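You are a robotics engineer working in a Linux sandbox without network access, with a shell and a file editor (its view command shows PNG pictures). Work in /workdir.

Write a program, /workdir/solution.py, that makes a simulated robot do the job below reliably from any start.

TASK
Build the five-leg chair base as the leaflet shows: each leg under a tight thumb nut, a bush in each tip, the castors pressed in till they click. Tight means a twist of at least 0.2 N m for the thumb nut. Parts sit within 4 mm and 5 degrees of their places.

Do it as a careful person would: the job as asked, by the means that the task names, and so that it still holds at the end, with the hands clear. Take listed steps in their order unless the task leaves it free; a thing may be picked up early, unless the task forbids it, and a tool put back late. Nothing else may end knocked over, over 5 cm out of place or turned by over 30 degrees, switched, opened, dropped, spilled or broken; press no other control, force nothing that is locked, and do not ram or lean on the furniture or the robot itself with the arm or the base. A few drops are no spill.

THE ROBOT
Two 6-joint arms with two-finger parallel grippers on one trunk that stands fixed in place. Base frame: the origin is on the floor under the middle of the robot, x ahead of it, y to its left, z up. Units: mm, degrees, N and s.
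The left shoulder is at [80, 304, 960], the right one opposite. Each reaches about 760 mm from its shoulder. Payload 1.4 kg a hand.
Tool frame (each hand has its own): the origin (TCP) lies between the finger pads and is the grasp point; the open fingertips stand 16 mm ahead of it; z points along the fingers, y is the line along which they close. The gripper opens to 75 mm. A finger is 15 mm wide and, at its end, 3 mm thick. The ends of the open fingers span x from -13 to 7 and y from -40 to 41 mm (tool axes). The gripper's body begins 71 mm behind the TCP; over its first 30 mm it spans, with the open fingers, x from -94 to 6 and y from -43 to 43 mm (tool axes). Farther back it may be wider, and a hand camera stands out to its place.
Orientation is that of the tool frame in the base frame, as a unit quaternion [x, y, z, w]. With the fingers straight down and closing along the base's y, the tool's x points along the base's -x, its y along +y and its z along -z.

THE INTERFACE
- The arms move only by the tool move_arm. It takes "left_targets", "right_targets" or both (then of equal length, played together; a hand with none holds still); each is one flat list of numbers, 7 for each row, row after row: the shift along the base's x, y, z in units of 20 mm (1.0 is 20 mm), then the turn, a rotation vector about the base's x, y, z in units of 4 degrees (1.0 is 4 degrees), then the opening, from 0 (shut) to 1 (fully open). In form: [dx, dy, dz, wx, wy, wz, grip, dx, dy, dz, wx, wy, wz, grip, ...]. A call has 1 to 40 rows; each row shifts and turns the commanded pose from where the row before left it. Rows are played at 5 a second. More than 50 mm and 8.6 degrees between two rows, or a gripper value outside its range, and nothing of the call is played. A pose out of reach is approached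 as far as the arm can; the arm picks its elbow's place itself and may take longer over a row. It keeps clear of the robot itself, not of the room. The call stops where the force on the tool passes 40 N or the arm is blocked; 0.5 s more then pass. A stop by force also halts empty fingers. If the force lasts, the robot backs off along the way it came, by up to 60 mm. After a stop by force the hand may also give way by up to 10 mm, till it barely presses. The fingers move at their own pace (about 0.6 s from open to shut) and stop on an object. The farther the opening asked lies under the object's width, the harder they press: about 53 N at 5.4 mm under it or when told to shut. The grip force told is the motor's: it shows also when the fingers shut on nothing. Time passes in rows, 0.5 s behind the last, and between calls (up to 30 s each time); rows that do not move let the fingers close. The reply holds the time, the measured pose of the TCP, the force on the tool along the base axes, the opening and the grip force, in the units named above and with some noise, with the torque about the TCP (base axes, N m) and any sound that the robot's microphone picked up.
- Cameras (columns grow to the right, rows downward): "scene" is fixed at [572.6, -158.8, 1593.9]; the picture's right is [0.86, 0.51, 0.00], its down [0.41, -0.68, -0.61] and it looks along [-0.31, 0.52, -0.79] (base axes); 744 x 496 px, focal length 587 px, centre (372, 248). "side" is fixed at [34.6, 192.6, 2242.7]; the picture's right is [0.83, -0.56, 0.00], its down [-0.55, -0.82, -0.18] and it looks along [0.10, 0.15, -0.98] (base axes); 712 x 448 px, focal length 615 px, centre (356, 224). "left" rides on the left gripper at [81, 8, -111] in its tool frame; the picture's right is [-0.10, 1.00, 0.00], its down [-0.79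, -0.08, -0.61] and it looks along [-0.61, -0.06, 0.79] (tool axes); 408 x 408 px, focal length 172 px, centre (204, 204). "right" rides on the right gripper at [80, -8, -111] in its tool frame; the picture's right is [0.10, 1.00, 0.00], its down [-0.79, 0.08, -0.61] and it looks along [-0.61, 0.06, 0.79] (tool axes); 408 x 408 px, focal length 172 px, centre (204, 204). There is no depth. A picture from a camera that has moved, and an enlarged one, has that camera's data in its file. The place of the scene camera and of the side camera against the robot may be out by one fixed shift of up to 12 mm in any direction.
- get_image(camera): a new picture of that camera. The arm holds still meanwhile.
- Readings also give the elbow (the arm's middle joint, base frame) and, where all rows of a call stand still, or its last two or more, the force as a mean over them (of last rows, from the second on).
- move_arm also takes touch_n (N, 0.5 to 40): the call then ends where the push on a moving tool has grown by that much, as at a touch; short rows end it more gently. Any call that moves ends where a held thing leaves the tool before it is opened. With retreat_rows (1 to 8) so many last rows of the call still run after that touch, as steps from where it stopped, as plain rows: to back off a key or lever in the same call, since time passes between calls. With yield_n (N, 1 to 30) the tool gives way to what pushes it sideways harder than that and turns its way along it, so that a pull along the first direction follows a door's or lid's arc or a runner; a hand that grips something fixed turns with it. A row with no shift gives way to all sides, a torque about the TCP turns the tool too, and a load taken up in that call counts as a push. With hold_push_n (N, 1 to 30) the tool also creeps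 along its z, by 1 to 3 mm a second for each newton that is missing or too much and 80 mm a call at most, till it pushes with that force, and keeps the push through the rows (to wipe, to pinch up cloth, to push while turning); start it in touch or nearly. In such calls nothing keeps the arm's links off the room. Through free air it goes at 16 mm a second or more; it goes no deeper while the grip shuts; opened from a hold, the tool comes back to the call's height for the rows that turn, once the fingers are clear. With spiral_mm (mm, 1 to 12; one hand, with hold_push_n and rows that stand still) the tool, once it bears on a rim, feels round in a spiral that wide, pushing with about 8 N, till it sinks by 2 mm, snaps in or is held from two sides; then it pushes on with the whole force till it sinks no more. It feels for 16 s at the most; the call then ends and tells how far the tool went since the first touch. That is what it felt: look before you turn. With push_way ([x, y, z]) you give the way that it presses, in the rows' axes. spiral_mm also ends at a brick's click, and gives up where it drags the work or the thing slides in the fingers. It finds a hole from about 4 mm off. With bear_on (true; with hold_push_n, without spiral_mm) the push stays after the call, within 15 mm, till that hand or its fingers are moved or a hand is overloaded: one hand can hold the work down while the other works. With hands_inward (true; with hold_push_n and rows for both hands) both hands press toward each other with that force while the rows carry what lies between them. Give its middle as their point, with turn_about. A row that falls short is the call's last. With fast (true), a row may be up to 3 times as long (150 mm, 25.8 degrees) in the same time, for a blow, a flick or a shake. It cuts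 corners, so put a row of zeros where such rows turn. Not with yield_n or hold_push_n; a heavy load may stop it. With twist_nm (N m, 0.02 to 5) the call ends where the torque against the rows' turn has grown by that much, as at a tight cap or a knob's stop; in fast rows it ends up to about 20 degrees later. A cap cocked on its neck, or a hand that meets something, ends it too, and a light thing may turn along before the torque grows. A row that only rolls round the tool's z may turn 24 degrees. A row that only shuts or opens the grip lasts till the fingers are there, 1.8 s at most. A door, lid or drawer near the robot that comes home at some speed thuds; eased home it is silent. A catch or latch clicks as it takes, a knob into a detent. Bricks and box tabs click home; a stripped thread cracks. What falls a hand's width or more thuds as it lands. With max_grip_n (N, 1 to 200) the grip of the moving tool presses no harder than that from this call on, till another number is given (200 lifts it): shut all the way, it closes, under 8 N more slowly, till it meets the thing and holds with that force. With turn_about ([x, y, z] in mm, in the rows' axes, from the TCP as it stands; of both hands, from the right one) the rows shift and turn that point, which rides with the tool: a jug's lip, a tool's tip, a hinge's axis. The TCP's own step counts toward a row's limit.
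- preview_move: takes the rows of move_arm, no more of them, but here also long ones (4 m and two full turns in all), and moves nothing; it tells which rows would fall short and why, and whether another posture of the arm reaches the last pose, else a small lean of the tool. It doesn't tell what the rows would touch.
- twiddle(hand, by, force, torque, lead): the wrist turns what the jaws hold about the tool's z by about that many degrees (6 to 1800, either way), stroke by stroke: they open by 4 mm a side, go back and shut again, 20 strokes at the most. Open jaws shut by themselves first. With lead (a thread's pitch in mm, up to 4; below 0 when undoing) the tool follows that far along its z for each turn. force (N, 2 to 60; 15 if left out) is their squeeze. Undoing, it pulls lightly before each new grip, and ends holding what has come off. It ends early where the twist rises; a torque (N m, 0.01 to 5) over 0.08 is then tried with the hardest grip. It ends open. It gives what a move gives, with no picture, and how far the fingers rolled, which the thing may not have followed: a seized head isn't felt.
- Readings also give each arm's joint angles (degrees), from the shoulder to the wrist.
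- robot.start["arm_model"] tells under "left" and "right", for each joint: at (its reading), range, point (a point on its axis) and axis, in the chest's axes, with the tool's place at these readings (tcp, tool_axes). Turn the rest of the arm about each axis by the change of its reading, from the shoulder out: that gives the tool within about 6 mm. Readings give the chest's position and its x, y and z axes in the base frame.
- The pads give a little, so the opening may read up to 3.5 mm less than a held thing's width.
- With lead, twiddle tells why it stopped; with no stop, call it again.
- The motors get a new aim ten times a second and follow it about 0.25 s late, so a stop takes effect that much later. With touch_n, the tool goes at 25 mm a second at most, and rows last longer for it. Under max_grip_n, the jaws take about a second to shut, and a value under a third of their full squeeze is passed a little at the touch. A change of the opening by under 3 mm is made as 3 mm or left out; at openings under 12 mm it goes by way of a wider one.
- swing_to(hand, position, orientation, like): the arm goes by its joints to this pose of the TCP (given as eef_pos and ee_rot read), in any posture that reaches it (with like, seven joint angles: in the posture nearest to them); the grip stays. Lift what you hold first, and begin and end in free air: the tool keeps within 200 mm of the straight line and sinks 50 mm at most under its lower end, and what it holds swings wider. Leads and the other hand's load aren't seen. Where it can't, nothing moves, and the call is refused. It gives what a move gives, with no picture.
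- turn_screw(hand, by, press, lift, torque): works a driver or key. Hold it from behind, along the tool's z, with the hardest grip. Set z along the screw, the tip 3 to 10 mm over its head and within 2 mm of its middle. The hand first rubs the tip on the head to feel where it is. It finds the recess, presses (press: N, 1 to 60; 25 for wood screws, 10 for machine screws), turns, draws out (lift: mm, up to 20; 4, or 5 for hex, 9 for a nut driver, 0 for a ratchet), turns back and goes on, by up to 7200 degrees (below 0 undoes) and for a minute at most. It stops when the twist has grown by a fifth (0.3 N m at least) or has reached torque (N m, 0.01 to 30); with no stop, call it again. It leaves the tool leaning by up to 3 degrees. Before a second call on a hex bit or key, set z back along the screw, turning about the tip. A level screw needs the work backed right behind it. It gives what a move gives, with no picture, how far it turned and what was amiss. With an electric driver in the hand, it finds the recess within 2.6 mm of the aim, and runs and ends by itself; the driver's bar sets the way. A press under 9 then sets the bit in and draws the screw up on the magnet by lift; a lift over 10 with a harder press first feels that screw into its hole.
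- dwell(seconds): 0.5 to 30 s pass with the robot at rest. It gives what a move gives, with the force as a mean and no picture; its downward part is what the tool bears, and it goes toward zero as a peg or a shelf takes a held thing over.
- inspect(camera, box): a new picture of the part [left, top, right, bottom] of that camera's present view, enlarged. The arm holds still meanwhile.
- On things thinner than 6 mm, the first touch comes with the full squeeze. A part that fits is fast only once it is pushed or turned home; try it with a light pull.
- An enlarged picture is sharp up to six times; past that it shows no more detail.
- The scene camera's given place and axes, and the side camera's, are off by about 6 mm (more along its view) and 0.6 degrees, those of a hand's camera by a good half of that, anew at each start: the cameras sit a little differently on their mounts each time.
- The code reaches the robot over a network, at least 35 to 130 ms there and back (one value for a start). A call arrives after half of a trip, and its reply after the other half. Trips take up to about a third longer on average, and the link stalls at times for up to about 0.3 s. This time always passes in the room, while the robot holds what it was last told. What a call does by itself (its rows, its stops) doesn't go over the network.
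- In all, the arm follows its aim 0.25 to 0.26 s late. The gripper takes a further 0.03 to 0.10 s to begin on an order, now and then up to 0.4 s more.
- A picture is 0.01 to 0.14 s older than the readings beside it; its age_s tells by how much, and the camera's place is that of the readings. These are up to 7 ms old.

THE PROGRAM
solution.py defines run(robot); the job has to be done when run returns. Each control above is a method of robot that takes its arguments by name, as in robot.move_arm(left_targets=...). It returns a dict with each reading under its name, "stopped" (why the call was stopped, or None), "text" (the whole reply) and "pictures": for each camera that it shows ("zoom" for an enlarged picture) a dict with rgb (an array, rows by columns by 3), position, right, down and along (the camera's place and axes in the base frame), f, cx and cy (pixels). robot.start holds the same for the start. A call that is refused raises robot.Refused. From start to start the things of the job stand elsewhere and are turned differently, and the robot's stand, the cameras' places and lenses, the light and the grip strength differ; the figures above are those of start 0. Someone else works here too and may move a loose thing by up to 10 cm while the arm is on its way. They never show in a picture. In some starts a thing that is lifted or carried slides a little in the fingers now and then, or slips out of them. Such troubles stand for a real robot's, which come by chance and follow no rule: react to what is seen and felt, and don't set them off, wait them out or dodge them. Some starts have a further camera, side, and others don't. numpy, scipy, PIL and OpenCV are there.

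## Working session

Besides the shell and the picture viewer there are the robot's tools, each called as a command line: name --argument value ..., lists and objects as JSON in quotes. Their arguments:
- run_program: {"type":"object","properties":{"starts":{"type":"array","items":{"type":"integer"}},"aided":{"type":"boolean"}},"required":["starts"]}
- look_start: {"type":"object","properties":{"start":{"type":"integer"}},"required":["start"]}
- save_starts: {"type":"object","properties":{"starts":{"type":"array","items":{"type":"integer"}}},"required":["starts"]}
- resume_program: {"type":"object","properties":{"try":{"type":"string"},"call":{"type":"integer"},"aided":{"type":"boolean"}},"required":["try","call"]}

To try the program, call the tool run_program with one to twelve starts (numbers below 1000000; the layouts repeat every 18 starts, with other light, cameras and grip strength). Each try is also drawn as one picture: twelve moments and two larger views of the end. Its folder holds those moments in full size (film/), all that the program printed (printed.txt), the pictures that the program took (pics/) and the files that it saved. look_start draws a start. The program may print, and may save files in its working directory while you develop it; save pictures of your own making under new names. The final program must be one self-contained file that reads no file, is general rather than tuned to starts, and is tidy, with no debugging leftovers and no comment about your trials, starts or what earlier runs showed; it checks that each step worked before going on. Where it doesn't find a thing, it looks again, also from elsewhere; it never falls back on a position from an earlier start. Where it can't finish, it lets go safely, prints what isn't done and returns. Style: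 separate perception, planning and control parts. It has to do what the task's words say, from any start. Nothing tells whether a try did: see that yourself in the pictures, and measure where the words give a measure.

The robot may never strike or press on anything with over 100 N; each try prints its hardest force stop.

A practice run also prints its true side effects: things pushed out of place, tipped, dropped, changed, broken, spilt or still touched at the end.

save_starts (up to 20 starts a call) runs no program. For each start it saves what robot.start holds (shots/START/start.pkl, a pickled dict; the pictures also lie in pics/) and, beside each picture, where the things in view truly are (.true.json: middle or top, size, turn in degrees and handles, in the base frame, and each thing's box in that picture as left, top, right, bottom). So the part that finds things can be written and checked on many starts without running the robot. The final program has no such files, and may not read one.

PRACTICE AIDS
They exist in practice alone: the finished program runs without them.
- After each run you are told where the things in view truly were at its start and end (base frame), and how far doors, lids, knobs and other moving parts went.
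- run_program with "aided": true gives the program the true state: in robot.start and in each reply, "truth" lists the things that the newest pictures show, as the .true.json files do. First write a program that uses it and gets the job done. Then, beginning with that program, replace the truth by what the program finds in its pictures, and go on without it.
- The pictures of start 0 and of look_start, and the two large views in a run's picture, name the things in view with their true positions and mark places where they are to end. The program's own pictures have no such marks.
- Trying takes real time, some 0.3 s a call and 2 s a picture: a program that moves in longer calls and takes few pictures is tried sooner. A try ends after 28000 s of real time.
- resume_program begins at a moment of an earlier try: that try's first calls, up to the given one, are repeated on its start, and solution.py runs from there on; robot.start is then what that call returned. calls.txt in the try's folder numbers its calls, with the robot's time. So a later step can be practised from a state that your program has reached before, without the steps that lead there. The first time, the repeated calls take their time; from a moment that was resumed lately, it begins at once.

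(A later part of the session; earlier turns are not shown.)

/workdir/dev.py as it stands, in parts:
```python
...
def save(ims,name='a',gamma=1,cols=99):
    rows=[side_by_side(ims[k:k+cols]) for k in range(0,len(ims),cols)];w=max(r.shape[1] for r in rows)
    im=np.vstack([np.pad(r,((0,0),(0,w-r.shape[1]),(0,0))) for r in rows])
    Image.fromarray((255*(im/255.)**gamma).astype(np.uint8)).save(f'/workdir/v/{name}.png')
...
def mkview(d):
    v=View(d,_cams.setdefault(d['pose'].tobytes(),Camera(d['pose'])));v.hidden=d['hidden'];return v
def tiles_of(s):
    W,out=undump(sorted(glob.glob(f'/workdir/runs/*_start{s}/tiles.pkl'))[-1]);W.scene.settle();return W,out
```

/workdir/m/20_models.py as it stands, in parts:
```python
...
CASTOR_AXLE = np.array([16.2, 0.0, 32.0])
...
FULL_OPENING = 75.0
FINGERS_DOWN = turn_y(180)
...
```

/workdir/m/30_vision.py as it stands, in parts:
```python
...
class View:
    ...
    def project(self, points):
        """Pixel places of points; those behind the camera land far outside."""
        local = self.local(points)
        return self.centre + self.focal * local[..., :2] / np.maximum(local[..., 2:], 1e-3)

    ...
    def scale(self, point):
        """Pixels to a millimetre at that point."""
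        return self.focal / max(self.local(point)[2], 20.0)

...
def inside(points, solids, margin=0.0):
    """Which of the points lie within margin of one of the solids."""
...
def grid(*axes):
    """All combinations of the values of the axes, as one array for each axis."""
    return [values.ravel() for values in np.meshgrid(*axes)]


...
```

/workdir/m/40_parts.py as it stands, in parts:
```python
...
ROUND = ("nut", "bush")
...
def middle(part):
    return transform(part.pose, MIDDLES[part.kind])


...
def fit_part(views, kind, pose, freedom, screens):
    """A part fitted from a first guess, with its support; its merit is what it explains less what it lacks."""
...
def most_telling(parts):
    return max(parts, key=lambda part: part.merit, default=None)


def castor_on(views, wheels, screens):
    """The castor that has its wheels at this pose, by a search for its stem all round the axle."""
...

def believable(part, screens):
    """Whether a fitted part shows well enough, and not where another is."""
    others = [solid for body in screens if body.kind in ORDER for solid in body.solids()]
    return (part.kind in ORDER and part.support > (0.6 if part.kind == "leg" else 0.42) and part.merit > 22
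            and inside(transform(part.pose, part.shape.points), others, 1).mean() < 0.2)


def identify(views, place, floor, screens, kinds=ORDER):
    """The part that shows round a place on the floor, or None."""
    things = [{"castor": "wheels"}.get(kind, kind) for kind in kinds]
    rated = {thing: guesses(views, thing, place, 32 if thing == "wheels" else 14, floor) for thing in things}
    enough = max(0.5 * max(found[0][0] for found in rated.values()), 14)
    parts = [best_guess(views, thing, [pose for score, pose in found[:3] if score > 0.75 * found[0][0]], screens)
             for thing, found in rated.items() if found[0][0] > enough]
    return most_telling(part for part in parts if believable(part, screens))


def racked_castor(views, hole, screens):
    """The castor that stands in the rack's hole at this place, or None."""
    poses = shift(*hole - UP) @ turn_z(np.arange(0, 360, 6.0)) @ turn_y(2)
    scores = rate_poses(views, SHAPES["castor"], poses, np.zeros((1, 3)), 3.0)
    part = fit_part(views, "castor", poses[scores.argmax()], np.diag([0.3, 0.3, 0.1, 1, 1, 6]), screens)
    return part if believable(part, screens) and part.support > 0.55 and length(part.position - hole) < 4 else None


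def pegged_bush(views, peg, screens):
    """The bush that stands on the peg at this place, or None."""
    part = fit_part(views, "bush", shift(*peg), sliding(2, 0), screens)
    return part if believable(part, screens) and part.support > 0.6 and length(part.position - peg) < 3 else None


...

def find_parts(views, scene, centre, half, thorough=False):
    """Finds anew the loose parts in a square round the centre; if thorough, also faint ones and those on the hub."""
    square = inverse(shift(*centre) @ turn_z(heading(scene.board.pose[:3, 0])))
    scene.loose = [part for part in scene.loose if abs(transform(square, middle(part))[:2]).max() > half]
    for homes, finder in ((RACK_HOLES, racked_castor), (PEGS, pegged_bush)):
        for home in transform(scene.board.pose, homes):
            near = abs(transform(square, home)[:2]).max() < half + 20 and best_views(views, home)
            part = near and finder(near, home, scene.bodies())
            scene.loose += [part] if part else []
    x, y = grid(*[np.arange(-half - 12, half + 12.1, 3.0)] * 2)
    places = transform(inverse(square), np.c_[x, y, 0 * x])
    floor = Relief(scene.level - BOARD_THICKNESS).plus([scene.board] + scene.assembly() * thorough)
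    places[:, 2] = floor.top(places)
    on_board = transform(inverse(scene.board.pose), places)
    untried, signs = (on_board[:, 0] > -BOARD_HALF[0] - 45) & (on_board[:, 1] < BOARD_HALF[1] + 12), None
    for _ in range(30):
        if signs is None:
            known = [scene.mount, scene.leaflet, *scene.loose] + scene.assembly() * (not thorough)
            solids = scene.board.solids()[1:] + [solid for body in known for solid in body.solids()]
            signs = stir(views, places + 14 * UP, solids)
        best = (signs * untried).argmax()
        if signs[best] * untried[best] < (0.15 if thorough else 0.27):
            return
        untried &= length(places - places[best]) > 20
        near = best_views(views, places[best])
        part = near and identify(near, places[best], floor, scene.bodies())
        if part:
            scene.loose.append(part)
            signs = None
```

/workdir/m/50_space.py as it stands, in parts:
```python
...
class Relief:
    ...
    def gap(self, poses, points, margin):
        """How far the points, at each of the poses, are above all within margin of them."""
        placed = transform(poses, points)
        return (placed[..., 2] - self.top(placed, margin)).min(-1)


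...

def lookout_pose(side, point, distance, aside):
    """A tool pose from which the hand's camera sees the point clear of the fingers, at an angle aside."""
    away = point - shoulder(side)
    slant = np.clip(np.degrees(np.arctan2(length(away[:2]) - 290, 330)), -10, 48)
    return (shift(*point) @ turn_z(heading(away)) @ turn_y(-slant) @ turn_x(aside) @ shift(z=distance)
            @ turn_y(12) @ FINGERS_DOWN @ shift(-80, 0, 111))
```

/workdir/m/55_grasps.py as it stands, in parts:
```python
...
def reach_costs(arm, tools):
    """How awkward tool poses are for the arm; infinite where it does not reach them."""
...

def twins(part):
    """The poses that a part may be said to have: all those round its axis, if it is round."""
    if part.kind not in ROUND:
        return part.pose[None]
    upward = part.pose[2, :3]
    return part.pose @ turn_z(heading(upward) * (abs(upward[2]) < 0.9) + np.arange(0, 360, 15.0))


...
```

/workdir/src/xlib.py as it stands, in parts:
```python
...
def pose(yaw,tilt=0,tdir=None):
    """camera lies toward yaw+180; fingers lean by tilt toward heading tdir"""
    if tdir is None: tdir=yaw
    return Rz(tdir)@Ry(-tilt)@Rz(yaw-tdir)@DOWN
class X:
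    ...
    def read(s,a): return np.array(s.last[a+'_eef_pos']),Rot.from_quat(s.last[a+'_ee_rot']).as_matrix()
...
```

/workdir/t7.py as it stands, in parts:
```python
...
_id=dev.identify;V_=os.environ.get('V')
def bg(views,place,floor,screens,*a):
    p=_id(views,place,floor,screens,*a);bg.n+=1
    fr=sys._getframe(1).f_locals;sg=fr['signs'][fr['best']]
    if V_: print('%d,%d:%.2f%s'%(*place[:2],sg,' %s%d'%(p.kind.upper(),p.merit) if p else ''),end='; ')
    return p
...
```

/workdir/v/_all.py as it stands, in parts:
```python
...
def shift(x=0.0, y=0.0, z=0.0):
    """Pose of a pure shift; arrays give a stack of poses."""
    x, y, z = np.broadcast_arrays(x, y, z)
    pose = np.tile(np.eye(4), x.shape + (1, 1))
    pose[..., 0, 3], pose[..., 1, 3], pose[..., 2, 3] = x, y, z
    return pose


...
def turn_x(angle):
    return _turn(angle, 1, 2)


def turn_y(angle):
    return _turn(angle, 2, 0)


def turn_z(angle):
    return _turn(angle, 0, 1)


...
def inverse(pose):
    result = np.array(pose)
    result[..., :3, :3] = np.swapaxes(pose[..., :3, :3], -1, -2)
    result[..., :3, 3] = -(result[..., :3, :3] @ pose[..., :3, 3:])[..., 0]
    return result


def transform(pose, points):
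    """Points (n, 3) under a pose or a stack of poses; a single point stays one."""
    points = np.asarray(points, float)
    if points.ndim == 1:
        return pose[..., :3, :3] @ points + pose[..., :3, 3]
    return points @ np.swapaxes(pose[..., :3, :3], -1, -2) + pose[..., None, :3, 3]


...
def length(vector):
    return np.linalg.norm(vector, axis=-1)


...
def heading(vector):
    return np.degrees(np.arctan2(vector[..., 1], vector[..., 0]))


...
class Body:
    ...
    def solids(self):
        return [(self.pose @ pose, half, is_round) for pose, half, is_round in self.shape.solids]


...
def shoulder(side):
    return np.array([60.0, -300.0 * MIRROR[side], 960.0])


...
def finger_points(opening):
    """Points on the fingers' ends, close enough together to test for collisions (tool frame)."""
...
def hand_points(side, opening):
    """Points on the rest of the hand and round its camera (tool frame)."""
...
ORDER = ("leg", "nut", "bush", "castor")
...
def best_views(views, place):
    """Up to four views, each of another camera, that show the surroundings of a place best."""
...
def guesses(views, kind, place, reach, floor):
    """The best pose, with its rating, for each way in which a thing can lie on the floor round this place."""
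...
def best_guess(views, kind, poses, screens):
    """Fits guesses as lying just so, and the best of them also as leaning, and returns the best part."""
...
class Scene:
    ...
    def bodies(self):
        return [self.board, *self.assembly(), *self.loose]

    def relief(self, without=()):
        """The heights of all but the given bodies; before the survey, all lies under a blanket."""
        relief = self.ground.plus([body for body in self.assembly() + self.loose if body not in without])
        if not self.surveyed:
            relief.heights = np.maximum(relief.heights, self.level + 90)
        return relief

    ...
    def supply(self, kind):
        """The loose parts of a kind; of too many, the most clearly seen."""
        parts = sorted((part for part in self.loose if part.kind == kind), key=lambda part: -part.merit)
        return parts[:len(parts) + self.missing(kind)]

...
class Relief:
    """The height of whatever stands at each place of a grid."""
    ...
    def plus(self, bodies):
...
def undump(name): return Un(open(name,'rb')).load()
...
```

```bash
cd /workdir && export OMP_NUM_THREADS=1 && python - <<'E'
from dev import *
for s in range(18,36):
    S=undump(f'v/world{s}.pkl').scene
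    print(s,*['%s %.2f'%(k,min(p.support for p in S.supply(k))) for k in ORDER],end=' | ')
W,T=tiles_of(32);S=undump('v/world32.pkl').scene
VV=[mkview(d) for c,V in T for d in V];p=np.array([720,22,S.level-9]);S.loose=[q for q in S.loose if length(q.position-p)>30]
V=best_views(VV,p);floor=Relief(S.level-9).plus([S.board]);print()
ims=[]
for k in('nut','bush'):
    g=guesses(V,k,p,14,floor);print(k,[(round(a),b[:3,3].round(),b[:3,2]) for a,b in g])
    b=best_guess(V,k,[q for sc,q in g[:3] if sc>.75*g[0][0]],S.bodies());print(b.merit,b.support,b.pose[:3,2:].T)
for v in V:
    u=v.project(p+[0,0,10]);r=int(35*v.scale(p));M=np.array([[1,0,r-u[0]],[0,1,r-u[1]]])*(300/(2*r));ims.append(cv2.warpAffine(v.rgb,M,(300,300),flags=cv2.INTER_CUBIC))
save(ims,'c')
E
```

```text
18 leg 0.91 nut 0.87 bush 0.85 castor 0.71 | 19 leg 0.91 nut 0.78 bush 0.77 castor 0.62 | 20 leg 0.93 nut 0.90 bush 0.90 castor 0.70 | 21 leg 0.82 nut 0.79 bush 0.83 castor 0.67 | 22 leg 0.80 nut 0.76 bush 0.87 castor 0.59 | 23 leg 0.85 nut 0.72 bush 0.83 castor 0.68 | 24 leg 0.72 nut 0.70 bush 0.79 castor 0.62 | 25 leg 0.92 nut 0.74 bush 0.80 castor 0.69 | 26 leg 0.84 nut 0.84 bush 0.75 castor 0.73 | 27 leg 0.91 nut 0.84 bush 0.86 castor 0.63 | 28 leg 0.64 nut 0.83 bush 0.81 castor 0.74 | 29 leg 0.85 nut 0.65 bush 0.78 castor 0.62 | 30 leg 0.88 nut 0.86 bush 0.87 castor 0.68 | 31 leg 0.85 nut 0.79 bush 0.75 castor 0.67 | 32 leg 0.86 nut 0.86 bush 0.86 castor 0.73 | 33 leg 0.77 nut 0.81 bush 0.83 castor 0.69 | 34 leg 0.91 nut 0.82 bush 0.82 castor 0.64 | 35 leg 0.78 nut 0.84 bush 0.85 castor 0.73 | 
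nut [(22, array([712.,  25., 754.]), array([ 0.97, -0.26,  0.  ])), (21, array([718.,  22., 757.]), array([ 0., -0., -1.])), (19, array([720.,  22., 742.]), array([0., 0., 1.]))]
31.67034673690796 0.5290254 [[  0.94  -0.33   0.  ]
 [711.34  25.89 754.39]]
bush [(34, array([708.,  22., 750.]), array([0.98, 0.  , 0.21])), (23, array([722.,  20., 763.]), array([ 0., -0., -1.])), (15, array([718.,  24., 742.]), array([0., 0., 1.]))]
69.52118635177612 0.784221 [[  0.97  -0.09   0.21]
 [708.29  23.08 749.83]]
```

View /workdir/v/c.png

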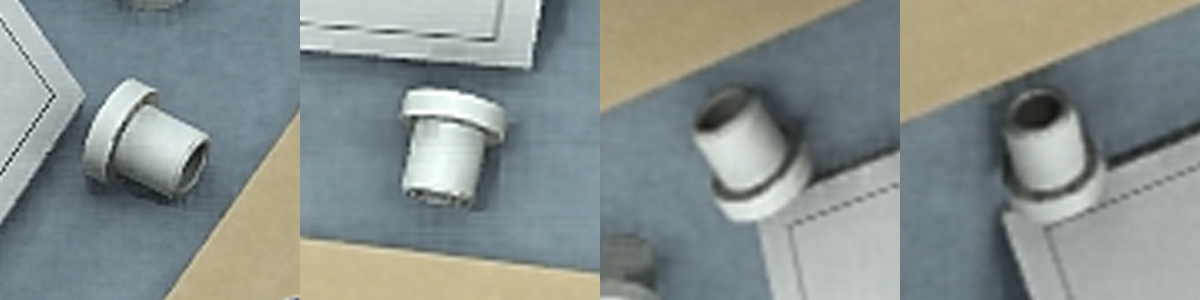

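```bash
cd /workdir && for f in e5 e6 e7; do echo "--- $f"; cat x/old/$f.py; done; for r in 014 015 016 017 018; do echo == $r; ls runs/${r}_*/ | head -30 | tr '\n' ' '; done; echo; cut -c1-210 runs/018_start4/out.txt | tail -30
```

```text
--- e5
def about(p,a,dz=0): return shift(p[0],p[1],dz)@turn_z(a)@shift(-p[0],-p[1],0)
def main(R):
    L,Rt,B=load('/workdir/runs/015_start4/ck_c.pkl');board,hub,leg=B[:3];nut=B[7]
    seat=lambda:(hub.pose@shift(STUD_RADIUS,0,CHANNEL_FLOOR+LEG_HEIGHT))[:3,3]
    h=heading(seat()-shoulder('left'));z=8.
    def tr():
        R.get_image(camera='scene');t=[t for t in R.last['truth'] if 'nut' in t['name']][0];hb=truth('hub')[0];return t['centre'],t['yaw'],hb['centre'],hb['yaw']
    def stroke(by,dz,step=8,**k):
        T=L.tool;n=int(abs(by)/step)+1;Q=L.joints_for(np.array([about(seat(),by*i/n,dz*i/n)@T for i in range(1,n+1)]))
        r=L.follow(Q,free=False,**k);return r,about(seat(),by,dz)@T
    def back(z):
        L.set_grip(38,2);y0=yawof(L.tool);y1=h+95;n=int(abs(y1-y0)/8)+1
        Ts=np.array([hand_pose(seat()+[0,0,z+19.5],y0+(y1-y0)*i/n) for i in range(1,n+1)]);r=L.follow(L.joints_for(Ts));show(L,'back',r,Ts[-1])
    for k in range(16):
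        if k: back(max(z,0))
        r=L.set_grip(0,3,max_grip_n=14);y0=yawof(L.tool);by=(h-95)-y0
        r,G=stroke(by,by/360*1.25-(2 if k==0 else 0));z+=by/360*1.25
        show(L,'stroke %d z%.1f'%(k,z),r,G);P('    lag',backward('left',L.command)-L.joints,tr())
        if k>=9: checkpoint('d%d'%k,(state(L),state(Rt),[b.pose for b in B]))
        if abs(L.moment[2])>.45: break
--- e6
def about(p,a,dz=0): return shift(p[0],p[1],dz)@turn_z(a)@shift(-p[0],-p[1],0)
def main(R):
    L,Rt,B=load('/workdir/runs/016_start4/ck_d10.pkl');board,hub,leg=B[:3];nut=B[7]
    seat=lambda:(hub.pose@shift(STUD_RADIUS,0,CHANNEL_FLOOR+LEG_HEIGHT))[:3,3]
    h=heading(seat()-shoulder('left'));z=8.
    def tr():
        R.get_image(camera='scene');t=[t for t in R.last['truth'] if 'nut' in t['name']][0];hb=truth('hub')[0];return t['centre'],t['yaw'],hb['centre'],hb['yaw']
    def stroke(by,dz,step=8,**k):
        T=L.tool;n=int(abs(by)/step)+1;Q=L.joints_for(np.array([about(seat(),by*i/n,dz*i/n)@T for i in range(1,n+1)]))
        r=L.follow(Q,free=False,**k);return r,about(seat(),by,dz)@T
    def back(z):
        L.set_grip(38,2);y0=yawof(L.tool);y1=h+95;n=int(abs(y1-y0)/8)+1
        Ts=np.array([hand_pose(seat()+[0,0,z+19.5],y0+(y1-y0)*i/n) for i in range(1,n+1)]);r=L.follow(L.joints_for(Ts));show(L,'back',r,Ts[-1])
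    back(1);r=L.set_grip(0,3,max_grip_n=14);y0=yawof(L.tool);by=(h-95)-y0
    r,G=stroke(by,by/360*1.25,twist_nm=.1);show(L,'stroke',r,G);P(r['stopped'],yawof(L.tool)-y0,tr())
    L.set_grip(38,2);T=hand_pose(seat()+[0,0,19.5],h+20);n=12;y0=yawof(L.tool);L.follow(L.joints_for(np.array([hand_pose(seat()+[0,0,19.5],y0+(h+20-y0)*i/n) for i in range(1,n+1)])))
    r=L.set_grip(0,3,max_grip_n=200);show(L,'grip',r);T0=L.tool
    checkpoint('e',(state(L),state(Rt),[b.pose for b in B]))
    for lead in(1.5,2.5,3.5,4.5,5.5,6.5,8,9.5,11):
        T=L.tool;q=L.joints_for(about(seat(),-lead)@T);r=L.send([q+L.bias]*4)
        show(L,'lead %.1f'%lead,r);P('    turned %.1f'%(yawof(L.tool)-yawof(T0)),'lag',backward('left',L.command)-L.joints,tr())
    r=L.set_grip(0,4);show(L,'ease',r);P('    turned %.1f'%(yawof(L.tool)-yawof(T0)),tr())
    for lead in(1.5,2.5,3.5,4.5,5.5,6.5,8,9.5):
        T=L.tool;q=L.joints_for(about(seat(),lead)@T);r=L.send([q+L.bias]*4)
        show(L,'undo %.1f'%lead,r);P('    turned %.1f'%(yawof(L.tool)-yawof(T0)),'lag',backward('left',L.command)-L.joints,tr())
--- e7
def main(R):
    L,Rt,B=load('/workdir/runs/017_start4/ck_e.pkl');board,hub,leg=B[:3];nut=B[7]
    seat=lambda:(hub.pose@shift(STUD_RADIUS,0,CHANNEL_FLOOR+LEG_HEIGHT))[:3,3]
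    for lead in(3,6,8,9,10):
        r=L.send([L.joints_for(about(seat(),-lead)@L.tool)+L.bias]*4);show(L,'lead %.1f'%lead,r)
    L.set_grip(0,2);L.set_grip(44);lin(L,shift(z=50)@L.tool);anchor(L);nut.pose=shift(*seat())
    T=leg.pose@hand_pose([35,0,22],180);goto(L,shift(z=50)@T);show(L,'over',None,shift(z=50)@T);lin(L,T,6);show(L,'at',None,T);L.set_grip(0);show(L,'shut')
    rel=[inverse(hub.pose)@b.pose for b in(leg,nut)];g=inverse(hub.pose)@L.tool
    def move(M,n):
        H=[blend(np.eye(4),M,i/n) if M[0,0]==1 else about(hub.position,heading(M[:3,0])*i/n) for i in range(1,n+1)]
        r=L.follow(L.joints_for(np.array([h@hub.pose@g for h in H])),free=False);hub.pose=M@hub.pose;show(L,'moved',r,hub.pose@g);P('   lag',backward('left',L.command)-L.joints,tr('hub','leg','nut'),hub.position)
    for k in range(3): move(about(hub.position,20),6)
    for k in range(2): move(shift(-20,-15,0),5)
    L.set_grip(44);hub.pose=L.tool@inverse(g);hub.pose=shift(*hub.position[:2],749)@turn_z(heading(hub.pose[:3,0]));lin(L,shift(z=90)@L.tool)
    v=L.look();f=Fit([v],[hub],{hub:sliding(20,8)},(20,16,12,9,7,5,4,3,2));leg.pose,nut.pose=[hub.pose@r for r in rel]
    observe(L,B,{hub:sliding(5,3)},[],'hub');leg.pose,nut.pose=[hub.pose@r for r in rel];P(hub.position,heading(hub.pose[:3,0]),tr('hub','leg','nut'))
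    goto(L,hand_pose([300,450,1000],30))
    calibrate(Rt,[board,hub],[shift(z=25)@T for T in tour(Rt,np.array([480,0,749]))])
    checkpoint('f',(state(L),state(Rt),[b.pose for b in B]))
== 014
calls.txt ck_a.pkl ck_b.pkl film film.png log.pkl o020_pick.png o027_high.png o030_hover.png o036_hover.png o040_dip.png o044_high.png o047_hover.png o058_hover.png o067_dip.png o071_high.png o074_hover.png o080_hover.png o088_dip.png o092_high.png o095_hover.png o103_hover.png o109_dip.png o113_high.png o116_hover.png o122_hover.png o126_dip.png o130_high.png o133_hover.png o144_hover.png == 015
calls.txt ck_c.pkl film film.png log.pkl o005_pick.png o012_high.png o015_hover.png o027_hover.png o038_hover.png o041_hover.png o046_dip.png o049_tw.png o052_tw.png o055_tw.png out.txt pics printed.txt solution.py == 016
calls.txt ck_d10.pkl ck_d11.pkl ck_d12.pkl ck_d13.pkl ck_d14.pkl ck_d15.pkl ck_d9.pkl film film.png log.pkl out.txt pics printed.txt solution.py == 017
calls.txt ck_e.pkl film film.png log.pkl out.txt pics printed.txt solution.py == 018
calls.txt ck_f.pkl film film.png log.pkl o026_hub.png out.txt pics printed.txt solution.py 
moved #13 t407 [343.57 157.71 797.51] err [-13.95   9.77  -0.35   1.3    2.21  -7.95] F [-10.4   7.2   1.2] M [-0.57 -0.77 -1.14] w 24.8/57
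   lag [-0.19  1.11 -1.47 -1.29 -0.99  8.12] [([483.0, 180.0, 779.0], -82.0, 0), ([377.0, 163.0, 786.0], -170.0, 0), ([438.0, 174.0, 805.0], -57.0, 0)] [503.01 199.33 749.  ]
moved #15 t409 [360.94 108.34 797.54] err [-22.92   7.06  -0.32   0.29   2.86 -13.11] F [-8.4  7.3  2.2] M [-0.33 -0.17 -2.04] w 25.2/57
   lag [-0.8   1.27 -1.81 -1.4   0.25 12.7 ] [([490.0, 161.0, 779.0], -69.0, 0), ([391.0, 121.0, 786.0], -157.0, 0), ([447.0, 145.0, 805.0], -44.0, 0)] [503.01 199.33 749.  ]
moved #17 t411 [392.91  71.44 797.17] err [-31.68   5.    -0.69   0.31   4.18 -13.47] F [-10.4   7.    0.4] M [-0.27 -0.08 -2.02] w 26.5/57
   lag [-0.92  1.29 -2.02 -2.45  0.99 12.99] [([500.0, 159.0, 779.0], -52.0, 0), ([417.0, 92.0, 786.0], -140.0, 0), ([464.0, 131.0, 805.0], -27.0, 0)] [503.01 199.33 749.  ]
moved #19 t413 [390.7   66.94 797.39] err [-13.89  15.5   -0.47   2.38   1.86 -11.29] F [10.1  0.3 -0.7] M [ 0.02  0.95 -2.06] w 27.7/57
   lag [ 0.48 -1.56  0.83 -3.36 -1.51 12.11] [([500.0, 159.0, 779.0], -52.0, 0), ([417.0, 92.0, 786.0], -140.0, 0), ([464.0, 131.0, 805.0], -27.0, 0)] [483.01 184.33 749.  ]
moved #21 t415 [389.65  65.31 797.82] err [ 5.06 28.87 -0.05  4.98 -1.6  -9.87] F [13.2  3.3  0.9] M [-0.01  0.79 -1.98] w 28.1/58
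   lag [ 1.93 -1.18  1.   -2.1  -5.65 12.1 ] [([499.0, 159.0, 779.0], -52.0, 0), ([417.0, 92.0, 786.0], -140.0, 0), ([464.0, 131.0, 805.0], -27.0, 0)] [463.01 169.33 749.  ]
obs hub #26 | cam  [-0.86 -0.48 -0.2  -0.14 -0.05 -0.12] | hub 0.33 [-0.59 -2.64  0.    0.    0.   -0.35]
[489.3 179.2 749. ] -135.38902854023615 [([499.0, 159.0, 779.0], -52.0, 0), ([416.0, 92.0, 786.0], -140.0, 0), ([464.0, 131.0, 805.0], -27.0, 0)]
cal right 0.58 866 [-0.79 -3.73 -1.78  2.43 -1.58  4.93]
  fing 0.94 [-2.7   0.63  0.91  0.11  0.43 -0.35]
cal right 0.52 509 [10.56  1.71  1.42 -0.41  1.38 -0.11]
  fing 1.00 [-0.86 -1.41 -0.48 -0.22  0.41 -0.26]
cal right 0.73 450 [ 4.12 -2.58 -2.64 -0.06  1.15  0.19]
  fing 1.00 [-1.44 -0.33 -0.07 -0.03  0.75  0.04]
cal right 0.49 730 [ 1.27 -2.38 -0.77  0.06  0.15  0.13]
  fing 0.96 [-0.5  -1.83  0.23 -0.46  0.17 -0.44]
cal right 0.56 664 [ 0.9   0.88  0.05  0.12  0.36 -0.13]
  fing 0.99 [-0.02 -0.09 -0.14  0.07 -0.1  -0.01]
cal right 0.51 891 [ 2.53 -1.23  0.24  0.02  0.21  0.18]
  fing 1.00 [-0.72 -0.31  0.08 -0.09  0.34  0.  ]
cal right 0.51 618 [-1.28  0.02 -0.99 -0.19 -0.29  0.09]
  fing 0.97 [-0.24  1.86 -1.03  0.66  0.16  0.43]
cal right 0.69 526 [ 0.   -1.42  0.51 -0.02  0.22  0.  ]
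  fing 1.00 [-0.41 -1.08 -0.21 -0.15  0.25 -0.44]
[-5.89  1.51  2.91 -0.23 -0.03 -0.08 -0.64  0.08 -0.89 -0.8  -1.99 -4.99 -1.44 -0.26  2.01  0.    0.   -0.6   0.05  0.49]
CHECKPOINT f 44
```

```bash
cd /workdir && tail -22 x/old/e3.py | cut -c1-330; echo ---; cut -c1-200 runs/014_start4/out.txt | tail -14; echo ---; grep -v '^back' runs/016_start4/out.txt | cut -c1-200 | sed -n '1,6p;19,30p'; echo; cut -c1-200 runs/017_start4/out.txt | head -26
```

```text
def raw(a,Q,rest=1):
    rows=[]
    for q in Q:
        g=forward(a.side,q);d=difference(g,a.command);a.command=g;rows.append(np.r_[d[:3]/20,d[3:]/4,1])
    rows+=[np.r_[np.zeros(6),1]]*rest
    return a.call('move_arm',**{a.side+'_targets':np.concatenate(rows).tolist()},fast=True)
def main(R):
    board,hub,L,Rt=setup(R);rng=np.random.default_rng(0);D=[]
    goto(Rt,hand_pose([300,-450,1000],-30))
    goto(L,hand_pose([420,220,880],0));q0=L.joints.copy()
    for n in range(110):
        act=rng.random(6)<.4;s=rng.choice([-1,1],6);q=L.joints.copy();tgt=np.where(act,q0+rng.uniform(-1,1,6),q)
        back=rng.choice([1.5,3.]);rows=rng.choice([1,3]);lead=Arm.LAG*act*s;A=tgt-act*s*(back*np.array([.5,.6,.6,1,1,1.5]))-lead;Bq=tgt+lead
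        raw(L,[q,A,A]+[A+(Bq-A)*k/rows for k in range(1,rows+1)]+[Bq]*3,0);q1=L.joints.copy();f1=np.r_[L.force,L.moment]
        D.append(dict(kind='app',act=act,s=s,q=q,cmd=Bq,back=back,rows=rows,q1=q1,f=f1))
    for n in range(110):
        act=rng.random(6)<.4;s=rng.choice([-1,1],6);q=L.joints.copy();s=np.where(abs(q-q0)>2,np.sign(q0-q),s);amp=Arm.LAG*rng.uniform(1.2,3.5,6)*act
        raw(L,[q,q,q+s*amp,q],0);q1=L.joints.copy()
        D.append(dict(kind='pulse',act=act,s=s,q=q,amp=amp,q1=q1,f=np.r_[L.force,L.moment]))
    pickle.dump(D,open('D.pkl','wb'))
---
   off [ 1.46 -1.14 36.64] [-0.1  -0.33 -0.05]
   kick [0.   0.   0.   0.12 0.18 0.  ] [-0.01 -0.01  0.03  0.23  0.22 -0.08]
   kick [ 0.    0.    0.   -0.06  0.    0.  ] [-0.   -0.03  0.   -0.08  0.01  0.08]
dip #147 t160 [403.48 200.42 823.83]  F [-4.   0.8  0.3] M [-0.05 -0.01  0.  ] w 24.7/57
obs dip #149 | cam  [ 0.01 -0.02  0.63 -0.04 -0.1   0.07] | hub 0.98 [0.   0.01 0.   0.   0.   0.01] | leg 0.99 [ 0.24 -0.06  0.49 -0.03 -0.41  0.1 ]
   off [-0.51  0.52 26.77] [ 0.47  0.34 -0.06]
down #150 t163 [404.68 200.4  797.55] err [0.61 0.37 1.96 0.07 0.19 0.14] F [ 3.2 -1.   4.4] M [0.16 0.17 0.05] w 24.7/57
obs down #151 | cam  [-0.61 -0.01  0.24 -0.01  0.17 -0.02] | hub 0.94 [-0.14  0.12  0.    0.    0.    0.01] | leg 0.90 [ 0.01 -0.06  3.55  0.13  0.94 -0.19]
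off [ 0.68  0.19  3.58  0.2   1.13 -0.06]
obs done #155 | cam  [ 0.34 -0.72 -0.82 -0.09 -0.22  0.02] | hub 0.97 [ 0.32 -0.37  0.    0.    0.    0.01] | leg 0.90 [ 0.39  0.62  3.3   1.52 -2.66  0.15]
off [ 0.07  1.    3.3   1.52 -2.66  0.14]
CHECKPOINT b 155
{'name': 'base leg', 'centre': [384.0, 200.0, 786.0], 'size': [168.0, 28.0, 22.0], 'yaw': -180.0, 'tilt': 0, 'foot_top_z': [775.0, 797.0]} [{'name': 'base hub', 'centre': [490.0, 200.0, 779.0], 'size'
 [1.24 2.21 1.27 0.64 0.66 0.9 ]]
---
stroke 0 z7.7 #2 t221 [444.65 198.44 823.87] err [-0.26 -0.03  1.77 -0.38 -0.48  0.93] F [ 7.2 -2.7 -1.5] M [-0.15 -0.07  0.08] w 25.9/14
    lag [ 0.3  -1.31  0.79 -0.46  0.68 -1.17] ([445.0, 200.0, 812.0], -149.0, [490.0, 200.0, 779.0], -90.0)
stroke 1 z7.0 #7 t235 [444.8  198.8  823.46] err [-0.16  0.56  0.41  0.12 -0.14  0.95] F [ 7.  -2.2 -1. ] M [-0.12 -0.16  0.08] w 25.7/14
    lag [ 0.28 -1.63  0.97 -0.62  0.42 -1.22] ([445.0, 200.0, 811.0], 24.0, [490.0, 200.0, 779.0], -90.0)
stroke 2 z6.3 #12 t250 [445.9  202.   822.99] err [-0.48  0.24  0.57 -0.09 -0.21  0.61] F [ 7.9 -3.  -1.5] M [-0.03  0.16  0.09] w 26.3/15
    lag [ 0.22 -1.32  0.63 -0.46  0.54 -0.86] ([445.0, 200.0, 811.0], -164.0, [490.0, 200.0, 779.0], -90.0)
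stroke 9 z1.7 #47 t348 [445.56 200.95 817.41] err [-0.09  0.21  0.35  0.07 -0.1   1.04] F [ 5.9 -2.3 -1.3] M [-0.06 -0.16  0.1 ] w 26.3/14
    lag [ 0.19 -1.74  1.03 -0.44 -0.52 -0.99] ([445.0, 200.0, 806.0], -43.0, [490.0, 200.0, 779.0], -90.0)
CHECKPOINT d9 48
stroke 10 z1.1 #52 t362 [445.42 200.28 816.13] err [0.07 0.46 0.4  0.27 0.02 1.22] F [ 8.2 -2.4  0. ] M [ 0.01 -0.11  0.1 ] w 26.3/15
    lag [ 0.19 -1.96  1.32 -0.7  -0.53 -1.18] ([445.0, 200.0, 806.0], 128.0, [490.0, 200.0, 779.0], -90.0)
CHECKPOINT d10 53
stroke 11 z0.4 #57 t376 [445.07 199.86 815.61] err [ 0.04  0.8   0.44 -0.1  -0.58  2.23] F [ 8.  -2.1 -1. ] M [-0.03 -0.01  0.26] w 25.9/15
    lag [ 0.33 -1.58  0.65  0.23 -0.6  -2.1 ] ([445.0, 200.0, 805.0], -58.0, [490.0, 200.0, 779.0], -90.0)
CHECKPOINT d11 58
stroke 12 z-0.2 #62 t391 [445.08 199.22 816.21] err [-0.65 -1.18  1.33  0.24 -0.32  1.52] F [ 6.  -2.8 -1.4] M [-0.09 -0.04  0.25] w 26.1/11
    lag [-0.06 -1.66  0.94 -0.32  0.19 -1.8 ] ([445.0, 200.0, 805.0], -58.0, [490.0, 200.0, 779.0], -90.0)
CHECKPOINT d12 63

back #2 t369 [445.04 199.76 815.83] err [ 0.04  0.44 -1.67  0.29  0.19 -0.26] F [ 7.7 -2.2 -2.5] M [ 0.05  0.07 -0.07] w 38.2/0
stroke #4 t379 [444.64 200.59 814.15] err [-0.42  1.46 -0.49 -0.1  -0.55  4.14] F [-2.2  2.2  0.5] M [ 0.    0.11 -0.09] w 25.9/15 stopped in row 27 (left hand): the torque grew by the amount asked; t
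stopped in row 27 (left hand): the torque grew by the amount asked; the commanded pose is now the measured one -185.67905990950118 ([445.0, 200.0, 805.0], -58.0, [490.0, 200.0, 779.0], -90.0)
grip #8 t387 [440.77 198.32 816.81]  F [ 5.8 -1.2  0.1] M [-0.02  0.02 -0.23] w 25.7/57
CHECKPOINT e 8
lead 1.5 #9 t388 [440.28 196.98 816.7 ]  F [ 6.5 -0.8  0.4] M [-0.04  0.11 -0.1 ] w 25.7/57
    turned -0.2 lag [ 0.11 -0.5   0.08  0.28  0.01 -1.17] ([445.0, 200.0, 805.0], -57.0, [490.0, 200.0, 779.0], -90.0)
lead 2.5 #11 t390 [439.88 197.26 816.53]  F [2.4 0.2 0.6] M [-0.11  0.04  0.01] w 25.7/57
    turned -0.2 lag [ 0.41 -0.49  0.04  0.21 -0.03 -2.  ] ([445.0, 200.0, 805.0], -57.0, [490.0, 200.0, 779.0], -90.0)
lead 3.5 #13 t391 [439.78 197.37 816.34]  F [0.1 1.  0.6] M [-0.16  0.    0.19] w 25.7/57
    turned -0.4 lag [ 0.49 -0.45 -0.02  0.32  0.01 -2.81] ([445.0, 200.0, 805.0], -57.0, [490.0, 200.0, 779.0], -90.0)
lead 4.5 #15 t393 [439.78 197.28 816.34]  F [-0.1  2.2  0.5] M [-0.05  0.04  0.28] w 25.7/57
    turned -0.5 lag [ 0.57 -0.4  -0.06  0.34  0.03 -3.76] ([445.0, 200.0, 805.0], -58.0, [490.0, 200.0, 779.0], -90.0)
lead 5.5 #17 t394 [440.14 197.3  816.4 ]  F [ 3.4  0.8 -0.1] M [0.02 0.12 0.38] w 25.7/57
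    turned -1.2 lag [ 0.6  -0.36 -0.1   0.44 -0.05 -4.21] ([445.0, 200.0, 805.0], -58.0, [490.0, 200.0, 779.0], -90.0)
lead 6.5 #19 t396 [440.1  197.34 816.48]  F [ 3.3  0.6 -0.3] M [0.01 0.14 0.36] w 25.7/57
    turned -2.6 lag [ 0.65 -0.36 -0.11  0.37  0.03 -4.46] ([445.0, 200.0, 805.0], -60.0, [490.0, 200.0, 779.0], -90.0)
lead 8.0 #21 t397 [440.13 197.6  816.54]  F [ 4.7 -0.3 -0.2] M [-0.04  0.09  0.48] w 25.7/57
    turned -5.0 lag [ 0.71 -0.34 -0.13  0.43  0.02 -4.88] ([445.0, 200.0, 805.0], -62.0, [490.0, 200.0, 779.0], -90.0)
lead 9.5 #23 t398 [440.14 197.78 816.48]  F [ 5.6 -0.8  0.4] M [0.01 0.06 0.56] w 25.7/57
    turned -8.0 lag [ 0.77 -0.36 -0.13  0.47  0.01 -5.61] ([445.0, 200.0, 805.0], -65.0, [490.0, 200.0, 779.0], -90.0)
lead 11.0 #25 t400 [440.22 197.72 816.41]  F [ 4.5 -1.4  0.6] M [0.08 0.04 0.64] w 25.7/57
    turned -12.5 lag [ 0.82 -0.45  0.02  0.43  0.21 -5.68] ([445.0, 200.0, 805.0], -68.0, [490.0, 200.0, 779.0], -90.0)
ease #27 t401 [440.8  198.76 816.53]  F [ 5.1 -2.   0.3] M [-0.07  0.09 -0.18] w 25.7/57
    turned -12.0 ([445.0, 200.0, 805.0], -68.0, [490.0, 200.0, 779.0], -90.0)
undo 1.5 #29 t403 [441.02 199.04 816.44]  F [ 5.7 -0.6 -0.7] M [-0.18  0.12 -0.35] w 25.7/57
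```

```bash
cd /workdir && cat > ed.py <<'E'
def sub(f,a,b,n=1):
    f='/workdir/m/'+f if '/' not in f else f
    s=open(f).read();assert a in s,(f,a);open(f,'w').write(s.replace(a,b,n))
def between(f,a,b,new):
    f='/workdir/m/'+f if '/' not in f else f
    s=open(f).read();i=s.index(a);j=s.index(b,i+1) if b else len(s);open(f,'w').write(s[:i]+new+s[j:])
E
python - <<'E'
from ed import *
between('40_parts.py','def believable(','def racked_castor(','''def believable(part, screens):
    """Whether a fitted part shows well enough, and not where another is."""
    others = [solid for body in screens if body.kind in ORDER for solid in body.solids()]
    return (part.kind in ORDER and part.support > (0.6 if part.kind == "leg" else 0.5) and part.merit > 22
            and inside(transform(part.pose, part.shape.points), others, 1).mean() < 0.2)


def identify(views, place, floor, screens, again=True):
    """The part that shows round a place on the floor, or None; a doubtful one is sought again round itself."""
    rated = {thing: guesses(views, thing, place, 32 if thing == "wheels" else 14, floor)
             for thing in ("leg", "nut", "bush", "wheels")}
    enough = max(0.5 * max(found[0][0] for found in rated.values()), 14)
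    parts = [best_guess(views, thing, [pose for score, pose in found[:3] if score > 0.75 * found[0][0]], screens)
             for thing, found in rated.items() if found[0][0] > enough]
    best = most_telling(parts)
    if again and best and best.kind in ROUND and 0.4 < best.support < 0.72:
        parts.append(identify(views, np.r_[middle(best)[:2], place[2]], floor, screens, False))
    return most_telling(part for part in parts if part and believable(part, screens))


def refit(views, part, screens):
    """A known part fitted anew, as it lay or, if that tells clearly more, with a castor's stem elsewhere."""
    if part.kind != "castor":
        return best_guess(views, part.kind, [part.pose], screens)
    castor = fit_part(views, "castor", part.pose, np.diag([4, 4, 1, 3, 3, 6]), screens)
    other = castor_on(views, castor.pose @ shift(*CASTOR_AXLE), screens)
    return other if other.merit > castor.merit + 12 else castor


''')
between('40_parts.py','def find_parts(','    for homes, finder','''def find_parts(views, scene, centre, half, thorough=False):
    """Finds anew the loose parts in a square round the centre; if thorough, also faint ones and those on the hub."""
    square = inverse(shift(*centre) @ turn_z(heading(scene.board.pose[:3, 0])))
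    for part in [part for part in scene.loose if abs(transform(square, middle(part))[:2]).max() < half]:
        near = best_views(views, middle(part))
        if near:
            scene.loose.remove(part)
            part = refit(near, part, scene.bodies())
            scene.loose += [part] * (believable(part, scene.bodies()) and part.support > 0.62)
''')
between('50_space.py','def lookout_pose(',None,'')
s=open('m/50_space.py').read().rstrip('\n')+'\n';open('m/50_space.py','w').write(s)
sub('55_grasps.py','def twins(part):','''def lookout(arm, point, distance, aside, relief):
    """A tool pose from which the hand's camera sees the point clear of the fingers, at an angle aside; or None."""
    slant, roll, share = grid(np.arange(-12, 55, 6.0), np.arange(-90, 91, 45.0), np.array([1, 0.85, 0.7]))
    tools = (shift(*point) @ turn_z(heading(point - shoulder(arm.side))) @ turn_y(-slant) @ turn_x(aside)
             @ shift(z=distance * share) @ turn_z(roll) @ turn_y(12) @ FINGERS_DOWN @ shift(-80, 0, 111))
    costs = reach_costs(arm, tools) + (slant / 30) ** 2 + abs(roll) / 60 + 15 * (1 - share)
    costs[relief.gap(tools, np.r_[finger_points(FULL_OPENING), hand_points(arm.side, FULL_OPENING)], 25) < 20] = np.inf
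    return tools[costs.argmin()] if np.isfinite(costs.min()) else None


def twins(part):''')
E
sed -i 's/def bg(views,place,floor,screens,\*a):/def bg(views,place,floor,screens,*a):\n    if a: return _id(views,place,floor,screens,*a)/' t7.py
export OMP_NUM_THREADS=1; (python t7.py a 18 19 20 21 22 23 24 25 26 > v/a.txt 2>&1; python t10.py 18 19 20 21 22 23 24 25 26 > v/pa.txt 2>&1) > /dev/null 2>&1 &
sleep 5; (python t7.py b 27 28 29 30 31 32 33 34 35 > v/b.txt 2>&1; python t10.py 27 28 29 30 31 32 33 34 35 > v/pb.txt 2>&1) > /dev/null 2>&1 &
sleep 570; cut -c1-260 v/a.txt v/b.txt
```

```text
Traceback (most recent call last):
  File "/workdir/t7.py", line 17, in <module>
    for c,V in T: find_parts(VV,S,c,TILE/2)
                  ~~~~~~~~~~^^^^^^^^^^^^^^^
  File "/workdir/v/_all.py", line 1157, in find_parts
    scene.loose += [part] * (believable(part, scene.bodies()) and part.support > 0.62)
                   ~~~~~~~^~~~~~~~~~~~~~~~~~~~~~~~~~~~~~~~~~~~~~~~~~~~~~~~~~~~~~~~~~~~
TypeError: can't multiply sequence by non-int of type 'numpy.bool'
Traceback (most recent call last):
  File "/workdir/t7.py", line 17, in <module>
    for c,V in T: find_parts(VV,S,c,TILE/2)
                  ~~~~~~~~~~^^^^^^^^^^^^^^^
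  File "/workdir/v/_all.py", line 1157, in find_parts
    scene.loose += [part] * (believable(part, scene.bodies()) and part.support > 0.62)
                   ~~~~~~~^~~~~~~~~~~~~~~~~~~~~~~~~~~~~~~~~~~~~~~~~~~~~~~~~~~~~~~~~~~~
TypeError: can't multiply sequence by non-int of type 'numpy.bool'
```

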